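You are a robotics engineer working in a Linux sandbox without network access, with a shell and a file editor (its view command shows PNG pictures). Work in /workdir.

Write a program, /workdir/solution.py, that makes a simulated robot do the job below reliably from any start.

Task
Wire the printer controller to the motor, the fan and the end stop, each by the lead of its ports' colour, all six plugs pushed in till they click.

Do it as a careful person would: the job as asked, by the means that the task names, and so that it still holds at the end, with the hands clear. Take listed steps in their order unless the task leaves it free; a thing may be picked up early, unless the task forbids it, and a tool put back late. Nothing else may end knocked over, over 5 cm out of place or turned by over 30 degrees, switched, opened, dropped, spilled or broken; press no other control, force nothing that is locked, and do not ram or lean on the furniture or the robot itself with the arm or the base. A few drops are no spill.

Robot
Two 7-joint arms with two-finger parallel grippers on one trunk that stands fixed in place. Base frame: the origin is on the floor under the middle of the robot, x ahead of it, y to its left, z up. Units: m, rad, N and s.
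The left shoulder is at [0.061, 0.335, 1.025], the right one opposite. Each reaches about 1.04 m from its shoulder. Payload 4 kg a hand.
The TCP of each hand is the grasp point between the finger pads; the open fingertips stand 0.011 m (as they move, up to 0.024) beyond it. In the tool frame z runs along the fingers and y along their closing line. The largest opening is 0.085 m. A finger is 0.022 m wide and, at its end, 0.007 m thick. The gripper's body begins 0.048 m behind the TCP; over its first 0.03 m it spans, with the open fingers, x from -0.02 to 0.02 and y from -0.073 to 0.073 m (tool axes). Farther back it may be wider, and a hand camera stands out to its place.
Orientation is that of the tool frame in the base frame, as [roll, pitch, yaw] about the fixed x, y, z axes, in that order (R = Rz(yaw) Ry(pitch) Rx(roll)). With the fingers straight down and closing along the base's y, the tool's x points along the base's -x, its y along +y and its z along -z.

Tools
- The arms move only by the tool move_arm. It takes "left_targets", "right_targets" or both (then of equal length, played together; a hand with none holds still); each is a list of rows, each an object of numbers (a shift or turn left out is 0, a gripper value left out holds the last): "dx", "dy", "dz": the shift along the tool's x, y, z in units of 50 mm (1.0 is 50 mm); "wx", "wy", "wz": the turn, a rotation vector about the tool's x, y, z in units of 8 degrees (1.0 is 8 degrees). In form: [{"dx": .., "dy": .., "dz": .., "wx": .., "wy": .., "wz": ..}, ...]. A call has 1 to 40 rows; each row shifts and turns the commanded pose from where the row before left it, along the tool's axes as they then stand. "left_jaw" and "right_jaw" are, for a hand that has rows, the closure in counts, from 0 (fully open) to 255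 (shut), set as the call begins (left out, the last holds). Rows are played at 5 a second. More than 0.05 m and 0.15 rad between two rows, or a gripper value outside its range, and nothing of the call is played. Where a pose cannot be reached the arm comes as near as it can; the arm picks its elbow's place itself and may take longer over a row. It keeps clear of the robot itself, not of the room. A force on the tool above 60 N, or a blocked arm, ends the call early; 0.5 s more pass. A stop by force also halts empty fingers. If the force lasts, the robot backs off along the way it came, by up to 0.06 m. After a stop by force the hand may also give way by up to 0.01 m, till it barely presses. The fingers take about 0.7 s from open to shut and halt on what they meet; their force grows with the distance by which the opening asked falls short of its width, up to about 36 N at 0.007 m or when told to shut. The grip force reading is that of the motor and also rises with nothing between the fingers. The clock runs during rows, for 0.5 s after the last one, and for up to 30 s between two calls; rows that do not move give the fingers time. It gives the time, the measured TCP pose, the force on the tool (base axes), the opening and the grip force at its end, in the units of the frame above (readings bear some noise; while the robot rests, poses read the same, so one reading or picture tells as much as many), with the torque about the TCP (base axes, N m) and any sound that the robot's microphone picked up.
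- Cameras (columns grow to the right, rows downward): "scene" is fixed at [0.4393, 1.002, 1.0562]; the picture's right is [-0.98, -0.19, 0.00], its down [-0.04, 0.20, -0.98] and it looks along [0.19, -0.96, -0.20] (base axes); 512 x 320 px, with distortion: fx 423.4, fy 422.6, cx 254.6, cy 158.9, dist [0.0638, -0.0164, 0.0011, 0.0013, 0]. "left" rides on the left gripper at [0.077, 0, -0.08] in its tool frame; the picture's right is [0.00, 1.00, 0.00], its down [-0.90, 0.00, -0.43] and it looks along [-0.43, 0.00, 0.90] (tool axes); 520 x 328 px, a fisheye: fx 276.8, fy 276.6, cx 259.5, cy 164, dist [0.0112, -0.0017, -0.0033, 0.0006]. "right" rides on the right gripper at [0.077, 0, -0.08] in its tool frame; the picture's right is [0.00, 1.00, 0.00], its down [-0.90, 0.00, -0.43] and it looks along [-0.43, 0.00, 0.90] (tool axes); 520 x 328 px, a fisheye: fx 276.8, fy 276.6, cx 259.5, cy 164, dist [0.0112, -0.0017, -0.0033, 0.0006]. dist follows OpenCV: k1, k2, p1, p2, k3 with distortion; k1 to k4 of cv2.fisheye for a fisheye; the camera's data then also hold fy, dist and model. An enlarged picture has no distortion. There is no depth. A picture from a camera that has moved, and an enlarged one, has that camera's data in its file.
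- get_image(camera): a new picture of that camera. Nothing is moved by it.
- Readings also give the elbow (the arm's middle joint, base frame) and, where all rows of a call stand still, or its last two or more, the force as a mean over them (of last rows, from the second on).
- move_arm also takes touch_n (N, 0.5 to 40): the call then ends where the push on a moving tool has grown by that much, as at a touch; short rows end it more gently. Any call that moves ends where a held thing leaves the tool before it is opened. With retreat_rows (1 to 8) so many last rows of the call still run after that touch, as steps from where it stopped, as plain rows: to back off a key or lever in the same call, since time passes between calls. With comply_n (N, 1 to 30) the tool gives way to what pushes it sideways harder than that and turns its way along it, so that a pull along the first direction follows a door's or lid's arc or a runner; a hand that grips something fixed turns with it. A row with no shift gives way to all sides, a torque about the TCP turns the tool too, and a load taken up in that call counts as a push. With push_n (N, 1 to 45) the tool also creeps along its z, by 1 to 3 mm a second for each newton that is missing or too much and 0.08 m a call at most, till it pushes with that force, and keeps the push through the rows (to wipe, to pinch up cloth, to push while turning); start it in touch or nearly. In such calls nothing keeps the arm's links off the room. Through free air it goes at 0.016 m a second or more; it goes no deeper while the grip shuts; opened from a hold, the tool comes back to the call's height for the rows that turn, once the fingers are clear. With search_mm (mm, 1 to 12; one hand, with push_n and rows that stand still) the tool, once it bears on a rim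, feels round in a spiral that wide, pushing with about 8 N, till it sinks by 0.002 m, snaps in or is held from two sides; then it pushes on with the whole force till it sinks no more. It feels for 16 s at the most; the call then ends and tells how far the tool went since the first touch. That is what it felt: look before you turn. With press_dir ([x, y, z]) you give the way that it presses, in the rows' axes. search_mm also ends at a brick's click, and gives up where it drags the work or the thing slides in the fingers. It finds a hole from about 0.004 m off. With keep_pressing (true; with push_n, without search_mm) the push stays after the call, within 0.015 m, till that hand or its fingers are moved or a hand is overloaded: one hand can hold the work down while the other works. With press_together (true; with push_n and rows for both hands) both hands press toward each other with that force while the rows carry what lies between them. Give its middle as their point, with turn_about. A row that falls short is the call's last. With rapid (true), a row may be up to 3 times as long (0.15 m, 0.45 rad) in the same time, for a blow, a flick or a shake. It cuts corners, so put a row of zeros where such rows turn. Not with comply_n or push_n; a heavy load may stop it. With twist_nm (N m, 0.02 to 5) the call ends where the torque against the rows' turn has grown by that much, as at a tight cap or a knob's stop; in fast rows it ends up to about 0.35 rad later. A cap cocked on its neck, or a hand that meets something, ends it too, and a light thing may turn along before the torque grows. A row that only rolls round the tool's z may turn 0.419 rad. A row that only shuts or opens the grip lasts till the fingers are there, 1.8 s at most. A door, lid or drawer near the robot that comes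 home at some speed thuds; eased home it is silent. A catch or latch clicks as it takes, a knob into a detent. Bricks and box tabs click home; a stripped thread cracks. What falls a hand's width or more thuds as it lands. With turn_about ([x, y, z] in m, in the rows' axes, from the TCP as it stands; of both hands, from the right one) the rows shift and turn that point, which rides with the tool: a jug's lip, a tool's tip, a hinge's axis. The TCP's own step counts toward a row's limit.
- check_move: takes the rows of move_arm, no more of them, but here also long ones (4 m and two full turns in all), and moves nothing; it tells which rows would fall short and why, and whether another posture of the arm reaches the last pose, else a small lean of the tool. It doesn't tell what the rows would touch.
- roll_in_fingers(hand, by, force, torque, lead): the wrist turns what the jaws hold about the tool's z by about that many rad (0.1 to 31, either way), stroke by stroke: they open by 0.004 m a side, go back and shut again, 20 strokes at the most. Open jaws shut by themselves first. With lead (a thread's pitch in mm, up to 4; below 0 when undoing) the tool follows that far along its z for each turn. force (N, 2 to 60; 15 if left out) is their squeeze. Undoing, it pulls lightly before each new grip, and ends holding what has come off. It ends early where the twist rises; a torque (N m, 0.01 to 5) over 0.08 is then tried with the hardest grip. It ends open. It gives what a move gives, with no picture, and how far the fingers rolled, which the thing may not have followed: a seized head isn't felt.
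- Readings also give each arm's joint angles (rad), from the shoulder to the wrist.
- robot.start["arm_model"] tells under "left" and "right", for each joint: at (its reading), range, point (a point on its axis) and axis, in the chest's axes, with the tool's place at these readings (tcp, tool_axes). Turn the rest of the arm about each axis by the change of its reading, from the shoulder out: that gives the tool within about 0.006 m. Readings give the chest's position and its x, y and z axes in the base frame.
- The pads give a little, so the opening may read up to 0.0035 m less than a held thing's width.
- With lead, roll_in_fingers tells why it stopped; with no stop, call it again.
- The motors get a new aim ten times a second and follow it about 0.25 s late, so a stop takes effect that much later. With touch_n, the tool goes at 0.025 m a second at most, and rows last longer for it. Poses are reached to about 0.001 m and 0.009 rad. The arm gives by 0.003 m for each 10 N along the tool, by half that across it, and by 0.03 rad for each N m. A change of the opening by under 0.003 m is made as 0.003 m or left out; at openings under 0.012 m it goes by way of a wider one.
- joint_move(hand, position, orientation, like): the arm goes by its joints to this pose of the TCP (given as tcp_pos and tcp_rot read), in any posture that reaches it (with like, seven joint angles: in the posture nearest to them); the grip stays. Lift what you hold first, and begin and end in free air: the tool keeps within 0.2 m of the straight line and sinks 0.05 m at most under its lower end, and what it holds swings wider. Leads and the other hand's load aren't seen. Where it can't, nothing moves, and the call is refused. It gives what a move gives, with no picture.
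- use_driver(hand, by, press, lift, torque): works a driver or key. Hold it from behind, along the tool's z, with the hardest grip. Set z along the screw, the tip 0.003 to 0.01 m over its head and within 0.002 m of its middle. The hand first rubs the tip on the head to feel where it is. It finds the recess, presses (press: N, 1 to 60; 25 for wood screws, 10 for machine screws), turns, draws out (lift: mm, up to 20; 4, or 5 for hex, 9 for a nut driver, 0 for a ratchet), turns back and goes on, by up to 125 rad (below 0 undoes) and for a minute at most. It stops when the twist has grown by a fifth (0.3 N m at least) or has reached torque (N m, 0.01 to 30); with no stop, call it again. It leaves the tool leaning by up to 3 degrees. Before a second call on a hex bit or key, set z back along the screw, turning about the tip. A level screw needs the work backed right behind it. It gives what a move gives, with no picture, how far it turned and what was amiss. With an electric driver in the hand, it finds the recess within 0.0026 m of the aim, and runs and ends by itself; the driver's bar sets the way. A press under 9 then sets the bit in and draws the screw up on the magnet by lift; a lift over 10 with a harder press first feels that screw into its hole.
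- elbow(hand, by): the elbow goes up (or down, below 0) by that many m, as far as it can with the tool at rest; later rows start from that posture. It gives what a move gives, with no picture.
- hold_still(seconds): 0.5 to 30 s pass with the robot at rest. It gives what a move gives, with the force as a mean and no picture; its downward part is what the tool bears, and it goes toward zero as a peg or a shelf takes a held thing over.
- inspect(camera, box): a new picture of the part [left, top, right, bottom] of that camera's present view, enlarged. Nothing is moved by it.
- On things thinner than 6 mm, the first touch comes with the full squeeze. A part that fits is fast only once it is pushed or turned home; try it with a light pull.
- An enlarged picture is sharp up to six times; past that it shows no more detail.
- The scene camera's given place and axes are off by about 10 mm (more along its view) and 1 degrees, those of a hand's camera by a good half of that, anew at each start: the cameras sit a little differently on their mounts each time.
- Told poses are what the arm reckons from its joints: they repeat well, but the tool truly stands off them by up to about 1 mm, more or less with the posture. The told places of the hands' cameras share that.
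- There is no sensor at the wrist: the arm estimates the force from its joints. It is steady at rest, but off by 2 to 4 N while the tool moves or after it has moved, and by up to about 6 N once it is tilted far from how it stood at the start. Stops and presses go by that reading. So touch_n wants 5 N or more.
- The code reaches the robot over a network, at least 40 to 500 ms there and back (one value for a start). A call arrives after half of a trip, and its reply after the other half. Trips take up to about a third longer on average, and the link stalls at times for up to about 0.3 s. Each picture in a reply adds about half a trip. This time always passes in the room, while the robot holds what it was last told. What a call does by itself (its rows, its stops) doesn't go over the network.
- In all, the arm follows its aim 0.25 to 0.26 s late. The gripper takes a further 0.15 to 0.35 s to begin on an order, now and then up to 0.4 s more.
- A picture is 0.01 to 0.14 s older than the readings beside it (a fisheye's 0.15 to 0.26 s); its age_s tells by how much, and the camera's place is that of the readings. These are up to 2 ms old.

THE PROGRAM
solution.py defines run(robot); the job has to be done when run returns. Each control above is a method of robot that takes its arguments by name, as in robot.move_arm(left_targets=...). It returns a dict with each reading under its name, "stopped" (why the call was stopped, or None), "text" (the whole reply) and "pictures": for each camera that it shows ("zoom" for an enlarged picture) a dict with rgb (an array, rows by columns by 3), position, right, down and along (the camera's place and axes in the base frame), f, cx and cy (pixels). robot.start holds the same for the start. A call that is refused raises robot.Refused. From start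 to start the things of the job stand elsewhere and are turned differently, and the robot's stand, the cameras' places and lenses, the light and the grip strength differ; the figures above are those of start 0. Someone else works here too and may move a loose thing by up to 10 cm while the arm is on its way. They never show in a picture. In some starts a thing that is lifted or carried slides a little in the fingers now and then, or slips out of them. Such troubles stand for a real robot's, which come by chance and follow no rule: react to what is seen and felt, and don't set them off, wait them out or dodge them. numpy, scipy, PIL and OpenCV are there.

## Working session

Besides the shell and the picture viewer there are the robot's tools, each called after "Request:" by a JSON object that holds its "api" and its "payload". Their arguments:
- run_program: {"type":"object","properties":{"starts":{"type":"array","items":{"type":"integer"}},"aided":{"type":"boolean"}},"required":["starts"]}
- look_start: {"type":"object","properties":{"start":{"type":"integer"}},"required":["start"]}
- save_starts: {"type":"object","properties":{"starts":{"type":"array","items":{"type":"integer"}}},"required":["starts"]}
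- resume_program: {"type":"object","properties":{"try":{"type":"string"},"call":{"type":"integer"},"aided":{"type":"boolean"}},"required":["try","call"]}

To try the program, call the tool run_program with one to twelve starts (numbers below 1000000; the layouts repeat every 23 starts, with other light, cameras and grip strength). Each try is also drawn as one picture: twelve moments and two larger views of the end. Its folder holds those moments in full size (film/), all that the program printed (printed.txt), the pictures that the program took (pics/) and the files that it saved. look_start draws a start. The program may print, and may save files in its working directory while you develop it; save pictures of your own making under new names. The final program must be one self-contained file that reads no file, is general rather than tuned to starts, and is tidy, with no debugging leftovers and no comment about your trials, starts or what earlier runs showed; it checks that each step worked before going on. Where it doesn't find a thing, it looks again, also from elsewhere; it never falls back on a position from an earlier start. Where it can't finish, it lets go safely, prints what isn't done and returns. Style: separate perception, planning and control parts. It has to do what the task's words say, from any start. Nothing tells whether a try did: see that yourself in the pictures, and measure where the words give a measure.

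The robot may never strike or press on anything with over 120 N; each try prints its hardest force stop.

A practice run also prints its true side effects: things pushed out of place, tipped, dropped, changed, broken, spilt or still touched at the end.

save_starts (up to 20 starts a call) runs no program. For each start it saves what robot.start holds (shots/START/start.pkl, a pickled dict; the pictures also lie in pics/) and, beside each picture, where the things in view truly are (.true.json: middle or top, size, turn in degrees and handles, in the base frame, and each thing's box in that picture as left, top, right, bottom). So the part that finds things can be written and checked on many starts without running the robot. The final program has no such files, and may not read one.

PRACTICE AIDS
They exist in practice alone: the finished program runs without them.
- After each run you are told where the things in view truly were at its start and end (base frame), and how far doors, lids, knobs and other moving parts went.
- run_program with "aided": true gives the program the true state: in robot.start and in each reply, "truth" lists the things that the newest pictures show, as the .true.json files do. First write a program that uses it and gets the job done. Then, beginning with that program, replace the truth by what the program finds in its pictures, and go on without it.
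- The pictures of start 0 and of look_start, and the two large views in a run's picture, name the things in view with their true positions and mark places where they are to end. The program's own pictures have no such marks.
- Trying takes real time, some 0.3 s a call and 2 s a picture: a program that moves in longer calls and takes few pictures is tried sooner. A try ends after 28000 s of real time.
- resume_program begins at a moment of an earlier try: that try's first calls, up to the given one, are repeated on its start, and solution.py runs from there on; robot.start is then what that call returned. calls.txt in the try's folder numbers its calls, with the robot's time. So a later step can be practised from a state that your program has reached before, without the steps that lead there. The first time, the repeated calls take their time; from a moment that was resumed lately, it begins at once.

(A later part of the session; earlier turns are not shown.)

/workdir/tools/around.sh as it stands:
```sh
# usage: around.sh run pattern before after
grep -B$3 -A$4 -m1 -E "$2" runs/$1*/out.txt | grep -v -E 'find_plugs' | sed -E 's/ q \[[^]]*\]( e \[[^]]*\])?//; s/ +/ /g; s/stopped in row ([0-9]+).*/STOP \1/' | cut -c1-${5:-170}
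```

View /workdir/view/a.png

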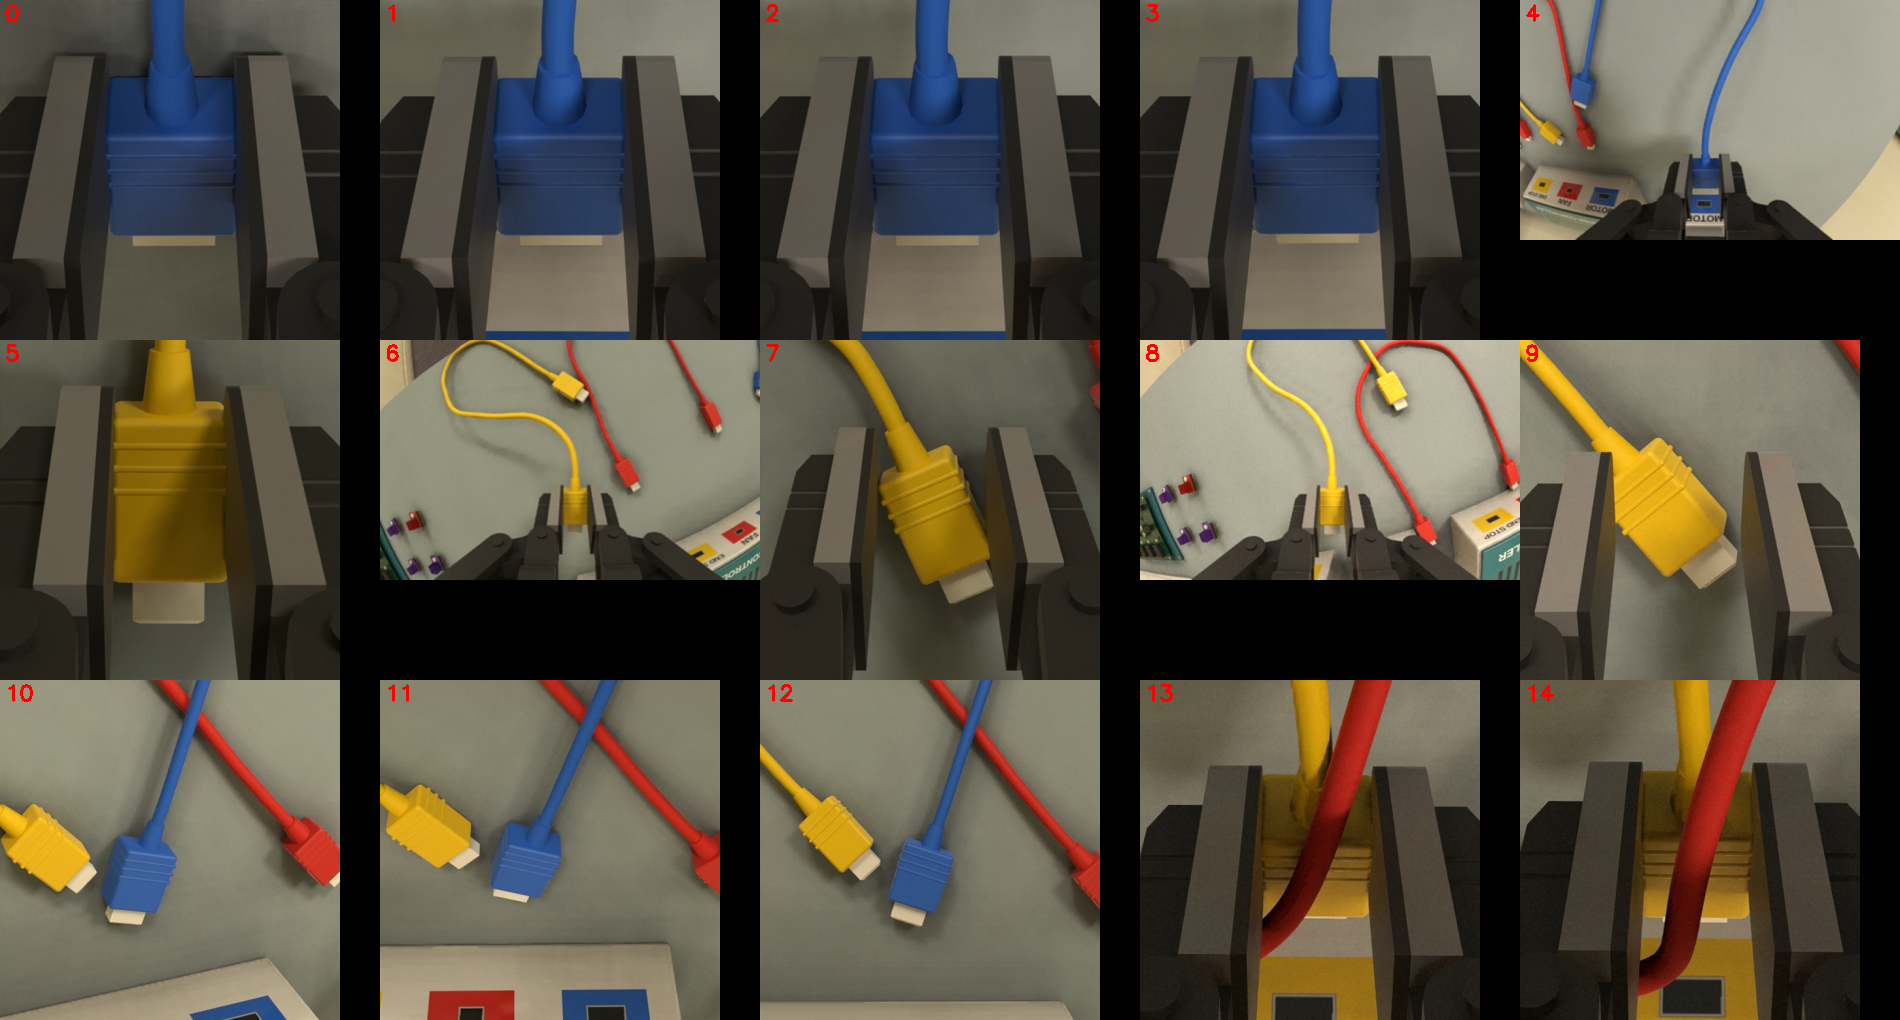

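```bash
cd /workdir && sh tools/around.sh 018_start27 '#127 ' 12 3 150 | grep -v inspect; cat tools/pushes.py; python3 tools/pushes.py 018 | cut -c1-200 | head -100
```

```text
 > insert( motor/blue )
 #120 t290 move 8 {'touch_n': 10} <[671.5 440.4 794. ] [ 179.8 12.4 -179.6]> F [-0.1, -0.5, -0.3] o 18.1
 > check_hold( motor/blue )
 > look_in_hand( [3, 1, 3, 0.3000, 8, 0.3000] )
 < look_in_hand Plug(blue <[-16.69 -0.45 25.44] [-180. -12.3 -180. ]> s=1.00)
 > push_home( motor/blue feel=False)
 #122 t292 move 5 {'touch_n': 12} <[699.9 441. 793.4] [ 179.7 11.8 -179.6]> F [0.0, 0.4, 0.6] o 18.1
 #123 t294 move 5 {'touch_n': 8} <[706.6 440.2 794.4] [-179.7 12.2 180. ]> F [-0.4, 0.7, -0.9] o 18.1
 #124 t296 move 4 {'touch_n': 8} <[710.5 440.9 793.9] [-179.8 11.8 -179.5]> F [0.0, -1.4, -1.1] o 18.1
 #125 t297 move 4 {'touch_n': 8} <[716.3 440.3 793.9] [ 179.9 12.3 -179.9]> F [1.4, 1.1, -0.2] o 18.1
 #126 t301 move 20 {'touch_n': 21} <[722.4 440.2 794.5] [ 179.8 11.4 -179.6]> F [-2.0, 0.5, 0.9] o 18.1 STOP 14
 #127 t304 move 15 {'touch_n': 30.002179015615674} <[726.3 440.6 794.7] [-179.7 10.9 -179.6]> F [-24.7, -3.3, 4.5] o 18.1 heard: snap
 #128 t307 move 9 <[725.7 440.6 794. ] [-179.9 12.4 -179.8]> F [-0.5, 1.0, -1.1] o 18.1
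 < push_home True
 > let_go( )
import re,sys,glob,numpy as np
for d in sys.argv[1:]:
  for fn in sorted(glob.glob(f'/workdir/runs/{d}*/out.txt')):
    print(fn.split('/')[-2]); L=open(fn).read().split('\n'); held=''
    for i,l in enumerate(L):
        if '< look_in_hand' in l: held=re.sub(r' +',' ',re.search(r'<\[.*',l)[0])
        if '> push_home' in l:
            seq=[]
            for m in L[i+1:]:
                if '< push_home' in m: break
                k=re.search(r"#(\d+) .*?move (\d+) (\{.*\})? ?<\[(.*?)\] \[(.*?)\]> F (\[.*?\])",m)
                if k: seq.append((k[1],k[3] or '',np.array(k[4].split(),float),np.array(k[5].split(),float),np.array(eval(k[6])),'snap' in m,'stopped' in m))
            if len(seq)<5: continue
            p0,r0=seq[3][2],seq[3][3]; B=abs(r0[2]+90)<45
            ax=np.array([[0,1,0],[-1,0,0],[0,0,1]]) if B else np.eye(3)
            s=' | '.join(f"{re.sub(r'[^0-9]','',o)[:2] or '--'}: {' '.join(f'{x:.1f}' for x in ax@(p-p0)-[10.5,0,0])} dp{r[1]-r0[1]:.0f} F{' '.join(f'{x:.0f}' for x in -ax@F)}{' SNAP' if sn else ''}{' stop' if st else ''}" for c,o,p,r,F,sn,st in seq[4:])
            print(' ',seq[0][0],l.split('(')[1].split()[0][:4]+l.split('/')[1][0],f'r{(r0[0]%360)-180:.0f} l{r0[1]:.0f}',s)
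018_start25
  50 fan/r r0 l12 21: 0.8 -0.2 0.3 dp-0 F2 -1 -3 SNAP stop
  76 endy r-0 l12 21: 0.3 0.0 0.2 dp-1 F2 -1 1 SNAP stop
  102 contb r-0 l12 21: -1.0 -0.2 0.5 dp-0 F-1 -2 3 SNAP stop
  128 motob r-0 l18 21: -5.4 0.3 0.5 dp-0 F2 -3 -1 stop | 29: 0.2 0.1 0.3 dp0 F-11 -2 4 SNAP stop
  180 contr r-0 l12 21: 1.6 -0.3 0.7 dp-1 F2 0 1 SNAP stop
  206 conty r0 l12 21: 1.7 0.5 1.2 dp-1 F1 -3 0 SNAP stop
018_start27
  69 motob r-0 l12 21: -5.2 0.6 0.4 dp-0 F2 2 -1 stop
  78 motob r0 l12 22: -5.0 -0.9 0.2 dp-0 F10 6 -6 | --: -7.9 3.8 -2.9 dp-0 F0 1 -0
  88 motob r-0 l12 22: -6.0 -2.1 -0.2 dp-0 F7 3 -4
  122 motob r-0 l12 21: -4.4 -0.1 0.6 dp-1 F2 -0 -1 stop | 30: -0.5 0.3 0.8 dp-1 F25 3 -4 SNAP | --: -1.1 0.3 0.1 dp0 F0 -1 1
  148 fan/r r-0 l12 21: 0.7 -0.2 -0.6 dp-0 F2 2 0 SNAP stop
  172 conty r0 l12 21: -0.4 -0.1 -0.4 dp0 F1 -1 -2 SNAP stop
  197 contb r0 l12 21: 0.8 1.0 0.6 dp-0 F2 0 -0 SNAP stop
  221 contr r-0 l12 21: -0.1 1.6 0.3 dp-1 F2 0 -1 SNAP stop
  245 endy r0 l6 21: -5.1 -0.6 0.2 dp-0 F4 -0 -1 stop | 28: -4.3 -0.6 0.9 dp-2 F28 -6 -5 | 12: 2.8 -0.3 0.0 dp-1 F26 -5 -3 SNAP | --: 1.8 -0.3 -0.5 dp1 F16 -3 -2 | --: 1.3 -0.1 -0.8 dp2 F-2 0 3
018_start29
  54 motob r-0 l12 21: -0.2 0.5 1.1 dp-1 F1 2 -0 SNAP stop
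  80 contr r0 l12 21: -2.6 -0.6 1.6 dp-1 F0 1 -4 stop | 31: 0.8 -0.6 1.8 dp-1 F29 1 -9 SNAP | --: -0.1 -0.3 0.7 dp1 F-8 0 0
  108 contb r0 l12 21: -3.0 0.0 0.9 dp0 F-0 -1 -1 stop | 32: -0.1 -0.1 0.9 dp-1 F29 1 -9 SNAP | --: -0.9 -0.1 0.3 dp1 F-6 0 1
  136 endy r0 l12 21: -3.4 0.4 0.3 dp-0 F-3 -1 0 stop | 35: -0.4 0.0 0.5 dp-1 F22 -5 -6 SNAP | --: -0.9 0.1 0.0 dp0 F-4 -0 -0
  162 fan/r r0 l12 21: -2.9 -0.3 -0.1 dp-1 F1 -0 -1 stop | 30: -0.3 -0.3 0.2 dp-2 F27 -2 -8 SNAP | --: -0.9 -0.3 -0.6 dp0 F-4 1 -0
  206 conty r0 l12 21: 0.2 0.1 -0.1 dp-0 F0 -1 -2 SNAP stop
018_start35
  50 contb r0 l8 21: -1.0 1.1 0.6 dp-0 F-2 1 1 SNAP stop
  76 motob r0 l13 21: -2.0 0.7 -0.6 dp-0 F-4 1 -0 stop | 35: 1.0 1.0 -0.1 dp-1 F25 3 -5 SNAP | --: 0.5 0.9 -0.7 dp0 F-0 -1 1
  104 endy r-0 l12 21: 0.8 0.5 0.9 dp-0 F-0 2 0 SNAP stop
  130 fan/r r0 l12 21: 0.0 0.6 0.7 dp-1 F3 0 -2 SNAP stop
  154 contr r-0 l-1 21: 1.2 -0.6 1.5 dp-0 F1 2 -1 SNAP stop
  178 conty r0 l28 21: -10.8 -0.2 0.9 dp-0 F2 2 -3 stop
  215 conty r-0 l12 21: -4.7 0.5 0.8 dp-0 F2 2 -1 stop | 29: 1.1 0.3 1.2 dp-1 F24 -0 -5 SNAP | --: 0.1 0.1 0.7 dp1 F-5 0 1
  249 contb r0 l12 21: -5.8 -0.4 1.0 dp-0 F2 2 -2 stop | 30: -0.2 -0.8 0.7 dp-0 F24 2 -7 SNAP | --: -0.8 -0.7 0.0 dp1 F-6 1 -0
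  274 fan/r r0 l13 21: 1.0 0.1 1.4 dp-1 F2 2 -1 SNAP stop
018_start38
  50 motob r0 l12 21: 0.3 -0.2 -0.6 dp-1 F4 -2 0 SNAP stop
  76 endy r-0 l12 21: 0.3 0.0 0.3 dp-1 F2 -0 1 SNAP stop
  100 contb r0 l12 21: 0.2 -0.1 -0.2 dp-0 F2 -1 -1 SNAP stop
  145 fan/r r-0 l12 21: -0.3 0.3 1.0 dp-0 F3 -1 0 SNAP stop
  169 contr r0 l12 21: 0.9 -0.8 -0.2 dp-1 F1 -1 -0 SNAP stop
  212 conty r0 l12 21: -1.0 0.1 0.4 dp-0 F-3 0 1 SNAP stop
018_start39
  79 conty r0 l0 21: 0.5 0.5 0.9 dp-1 F14 -0 -1 SNAP | --: 0.4 0.5 0.7 dp-1 F7 0 -1
  96 endy r34 l10 21: 0.6 -0.2 0.1 dp-0 F10 -2 -1 SNAP | --: 0.6 -0.2 0.1 dp-0 F5 -2 -1
  123 contr r0 l5 21: 0.8 0.9 -0.2 dp-1 F13 -0 -0 SNAP | --: 0.5 0.7 -0.5 dp0 F6 -1 -0
  140 fan/r r34 l10 21: -3.2 0.5 0.3 dp-1 F11 -1 0 | 20: 0.7 0.8 0.3 dp-1 F21 1 2 SNAP | --: 0.5 0.5 0.3 dp-0 F11 -0 1 | --: 0.3 0.3 0.2 dp-0 F7 0 1
  169 motob r-0 l12 21: -3.4 -0.9 0.2 dp-1 F-2 1 -0 stop | 33: -3.1 -0.6 0.5 dp-1 F20 1 -1 | 19: 0.8 -1.1 0.4 dp-1 F33 1 2 SNAP | --: 0.4 -1.0 -0.1 dp0 F8 1 -0 | --: 0.1 -1.2 -0.3 dp1 F2 1 2
  199 contb r0 l12 21: -4.3 0.7 0.5 dp-2 F1 0 -0 stop | 31: 0.0 0.6 0.5 dp-1 F14 -0 0 SNAP | --: 0.3 0.4 0.3 dp-1 F5 1 0
  227 contr r0 l12 21: 0.2 -0.1 1.2 dp-1 F14 0 -1 SNAP | --: 0.0 -0.2 1.0 dp-0 F6 0 -1
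  254 conty r-0 l-0 21: -2.5 0.7 0.4 dp-1 F17 -1 0 | 15: 1.0 0.7 0.4 dp-1 F30 -0 1 SNAP | --: 0.8 0.5 0.1 dp0 F14 0 0 | --: 0.5 0.4 0.0 dp1 F6 -1 -0
018_start41
  59 conty r0 l12 21: 0.8 0.5 0.5 dp-1 F12 1 1 SNAP | --: 0.6 0.4 0.4 dp-0 F6 -1 1
  76 endy r35 l10 21: -3.9 0.7 0.4 dp-0 F14 2 3 | 18: 1.4 0.3 0.4 dp-0 F22 4 3 SNAP | --: 1.3 0.0 0.2 dp0 F13 2 3 | --: 1.2 -0.1 0.2 dp0 F8 2 3 | --: 1.0 -0.2 0.0 dp1 F4 3 3
  106 contr r0 l12 21: -3.3 0.3 1.0 dp-1 F19 -1 0 | 13: 0.1 0.4 0.9 dp-1 F30 0 1 SNAP | --: -0.2 0.2 0.5 dp0 F15 -0 1 | --: -0.4 0.0 0.0 dp1 F6 0 1
  125 fan/r r34 l10 21: -3.5 0.3 -0.5 dp-1 F15 -3 -1 | 17: 1.5 0.1 -0.6 dp-1 F23 -3 -2 SNAP | --: 1.2 -0.2 -0.7 dp-0 F13 -3 -2 | --: 0.5 -0.2 -0.8 dp0 F8 -2 -2 | --: 0.3 -0.3 -0.9 dp0 F4 -3 -2
  155 contb r0 l12 21: -4.9 0.9 0.6 dp-1 F18 -0 -0 | 14: 0.5 0.7 0.2 dp-0 F1 2 -0 SNAP stop
  180 motob r0 l12 21: 0.6 0.4 0.9 dp-1 F19 1 1 SNAP | --: 0.3 0.3 0.6 dp-0 F4 1 1
  232 contr r0 l12 21: -3.7 0.7 0.2 dp-1 F15 -1 -2 | 17: 0.3 0.5 0.2 dp-1 F28 0 -1 SNAP | --: 0.0 0.4 -0.1 dp0 F12 -1 -1 | --: -0.3 0.4 -0.6 dp1 F5 -1 -2
  278 conty r0 l12 21: 0.1 0.2 0.2 dp-0 F14 2 -1 SNAP | --: -0.1 0.0 0.0 dp0 F6 0 -1
018_start42
  88 conty r0 l17 21: 0.7 -0.1 1.3 dp-1 F11 -2 -1 SNAP | --: 0.6 -0.1 1.2 dp-0 F6 -0 -2
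  105 endy r34 l10 21: 2.0 -0.7 0.9 dp-0 F9 -0 1 SNAP | --: 1.9 -0.8 0.8 dp-0 F6 -0 1
  151 motob r0 l12 21: 1.0 0.3 0.4 dp-1 F16 -1 -1 SNAP | --: 0.6 0.2 0.1 dp0 F4 0 0
  176 contb r-0 l7 21: 2.1 0.2 -0.6 dp-1 F13 -1 3 SNAP | --: 2.0 0.3 -0.8 dp-1 F5 -0 4
  201 contr r0 l12 21: -1.0 -0.3 0.7 dp-1 F16 -3 -0 | 16: 3.2 -0.3 0.7 dp-1 F28 -3 -0 SNAP | --: 2.7 -0.3 0.3 dp-0 F11 -1 2 | --: 2.3 -0.5 0.2 dp0 F5 -1 2
  229 fan/r r-0 l12 21: 0.3 0.0 0.5 dp-0 F11 -1 2 SNAP | --: 0.2 0.1 0.3 dp-0 F6 -0 2
  254 conty r0 l12 21: 1.2 -0.4 0.8 dp-1 F12 -1 -2 SNAP | --: 1.0 -0.4 0.6 dp-0 F6 -1 -1
018_start43
  50 contb r0 l12 21: 0.8 0.5 -0.3 dp-0 F-1 -0 0 SNAP stop
  76 fan/r r-0 l12 21: -2.9 -0.2 0.0 dp-1 F2 -0 1 stop | 30: 0.6 -0.1 0.3 dp-2 F26 -5 -5 SNAP | --: -0.2 0.1 -0.3 dp0 F-4 -3 1
  104 motob r-0 l12 21: -5.2 0.9 0.5 dp-1 F2 -0 0 stop
  113 motob r0 l12 22: -0.8 -1.7 3.4 dp-8 F5 -9 -6 | 27: 2.0 -0.2 -0.4 dp-2 F31 -5 -10 SNAP | --: 1.1 -0.3 -1.2 dp0 F-5 -9 -2
  141 contr r0 l12 21: -0.2 0.4 0.1 dp-0 F-0 -0 -2 SNAP stop
  167 conty r-0 l12 21: 0.7 0.4 0.4 dp-0 F2 -1 2 SNAP stop
  191 endy r0 l12 21: 1.2 -0.2 0.5 dp-1 F1 -2 -0 SNAP stop
018_start44
  57 conty r0 l13 21: 1.0 0.1 -0.3 dp-1 F11 3 -1 SNAP | --: 0.9 0.0 -0.5 dp-0 F6 3 -1
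  74 endy r34 l10 21: -5.1 1.1 1.7 dp-1 F15 0 -1 | 16: -0.3 1.0 1.2 dp-0 F24 1 -0 SNAP | --: -0.3 0.8 1.1 dp0 F13 0 -1 | --: -0.6 0.6 0.9 dp0 F8 -1 -1 | --: -0.8 0.5 0.8 dp1 F5 -0 -0
  145 contr r-0 l12 21: -2.3 0.8 0.5 dp-1 F16 1 -1 | 16: 1.5 0.5 0.3 dp-1 F27 3 2 SNAP | --: 1.2 0.3 -0.1 dp0 F11 2 2 | --: 0.9 0.1 -0.4 dp1 F5 1 1
  164 fan/r r34 l10 21: -3.3 0.4 0.7 dp-1 F15 1 -0 | 17: 1.0 0.2 0.6 dp-1 F23 3 2 SNAP | --: 0.8 0.1 0.5 dp-0 F13 2 1 | --: 0.5 -0.1 0.3 dp0 F6 2 2
  193 contb r0 l12 21: -3.7 0.8 1.0 dp-1 F18 2 1 | 13: 1.5 0.4 0.8 dp-1 F0 3 -1 SNAP stop
  220 motob r0 l12 21: 1.9 -0.2 -0.3 dp-1 F15 3 -2 SNAP | --: 1.7 -0.3 -0.5 dp-0 F4 2 -2
  247 contr r0 l11 21: -2.4 1.2 0.3 dp-1 F17 1 -2 | 14: 1.5 1.1 0.0 dp-1 F28 0 -0 SNAP | --: 1.2 1.0 -0.4 dp0 F13 -1 -2 | --: 0.7 0.8 -0.6 dp1 F5 0 -2
  276 conty r0 l18 21: 0.8 -0.1 0.4 dp-1 F10 2 2 SNAP | --: 1.7 -0.4 0.5 dp-0 F5 3 2
018_start45
  60 conty r0 l15 21: 0.8 0.1 0.6 dp-1 F12 -2 1 SNAP | --: 0.7 0.1 0.4 dp-1 F6 -1 2
  77 endy r33 l10 21: -4.6 0.9 -0.3 dp-0 F16 -6 -4 | --: -4.8 0.7 -0.5 dp0 F10 -6 -4 | --: -5.0 0.6 -0.6 dp0 F6 -5 -3
  88 endy r34 l10 22: 1.4 0.6 1.0 dp-2 F0 -4 1 SNAP stop
  114 contr r0 l12 21: -3.3 0.4 1.4 dp-2 F17 -4 -1 | 14: 0.8 0.2 1.2 dp-1 F-1 -1 -1 SNAP stop
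  131 fan/r r35 l10 21: -3.9 0.9 0.1 dp-1 F15 -6 3 | 17: 0.4 0.8 -0.3 dp-0 F24 -5 2 SNAP | --: 0.2 0.6 -0.6 dp0 F14 -2 3 | --: 0.1 0.4 -0.7 dp1 F7 -3 3 | --: -0.1 0.4 -0.8 dp1 F4 -1 3
  161 motob r0 l12 21: -1.7 0.0 1.2 dp-1 F-4 -0 1 stop | 35: -0.1 -0.1 1.1 dp-1 F19 -0 0 SNAP | --: -0.6 -0.1 0.6 dp0 F6 -1 -0
  187 contb r-0 l12 21: 0.7 0.4 -0.1 dp-1 F15 -1 -2 SNAP | --: 0.5 0.3 -0.3 dp-0 F6 -1 -3
  237 contr r0 l12 21: -3.0 0.6 0.3 dp-1 F15 -1 1 | 17: 0.4 0.5 0.3 dp-1 F30 -2 -0 SNAP | --: 0.1 0.5 -0.1 dp0 F12 -1 1 | --: -0.4 0.1 -0.4 dp1 F7 -2 -0
  265 conty r0 l12 21: 1.0 -0.2 0.2 dp-1 F12 -1 -1 SNAP | --: 0.9 -0.3 0.0 dp-0 F5 -2 -0
018_start49
  47 conty r0 l12 21: -4.4 -0.6 0.5 dp-2 F18 -4 -1 | 13: 1.5 -0.6 -0.1 dp-1 F28 -3 1 SNAP | --: 1.2 -0.5 -0.4 dp-0 F12 -1 1 | --: 0.9 -0.7 -0.7 dp0 F6 -2 2
  66 endy r34 l10 21: -4.9 0.8 0.3 dp-1 F16 -4 2 | 16: -4.6 0.9 0.3 dp-1 F27 -8 1 | 13: 4.0 0.8 -0.4 dp-0 F30 -3 4 SNAP | --: 3.7 0.7 -0.6 dp0 F17 -3 3 | --: 3.3 0.6 -0.7 dp1 F11 -2 3 | --: 3.0 0.5 -0
  98 motob r0 l12 21: -5.3 0.1 0.4 dp-0 F4 -1 1 stop | 28: 0.4 -0.1 0.4 dp-0 F17 -3 2 SNAP | --: 0.0 -0.1 0.0 dp1 F3 -3 1
  124 fan/r r-0 l12 21: -2.8 0.9 1.3 dp-1 F13 -3 0 | 18: 1.1 0.5 1.4 dp-1 F24 -4 -1 SNAP | --: 0.9 0.3 1.1 dp-1 F12 -3 -1 | --: 0.8 0.2 1.0 dp-0 F6 -2 -1
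  187 contb r0 l0 21: 0.6 -0.1 0.7 dp-1 F15 -3 -4 SNAP | --: 0.4 -0.1 0.5 dp-1 F5 -2 -3
```

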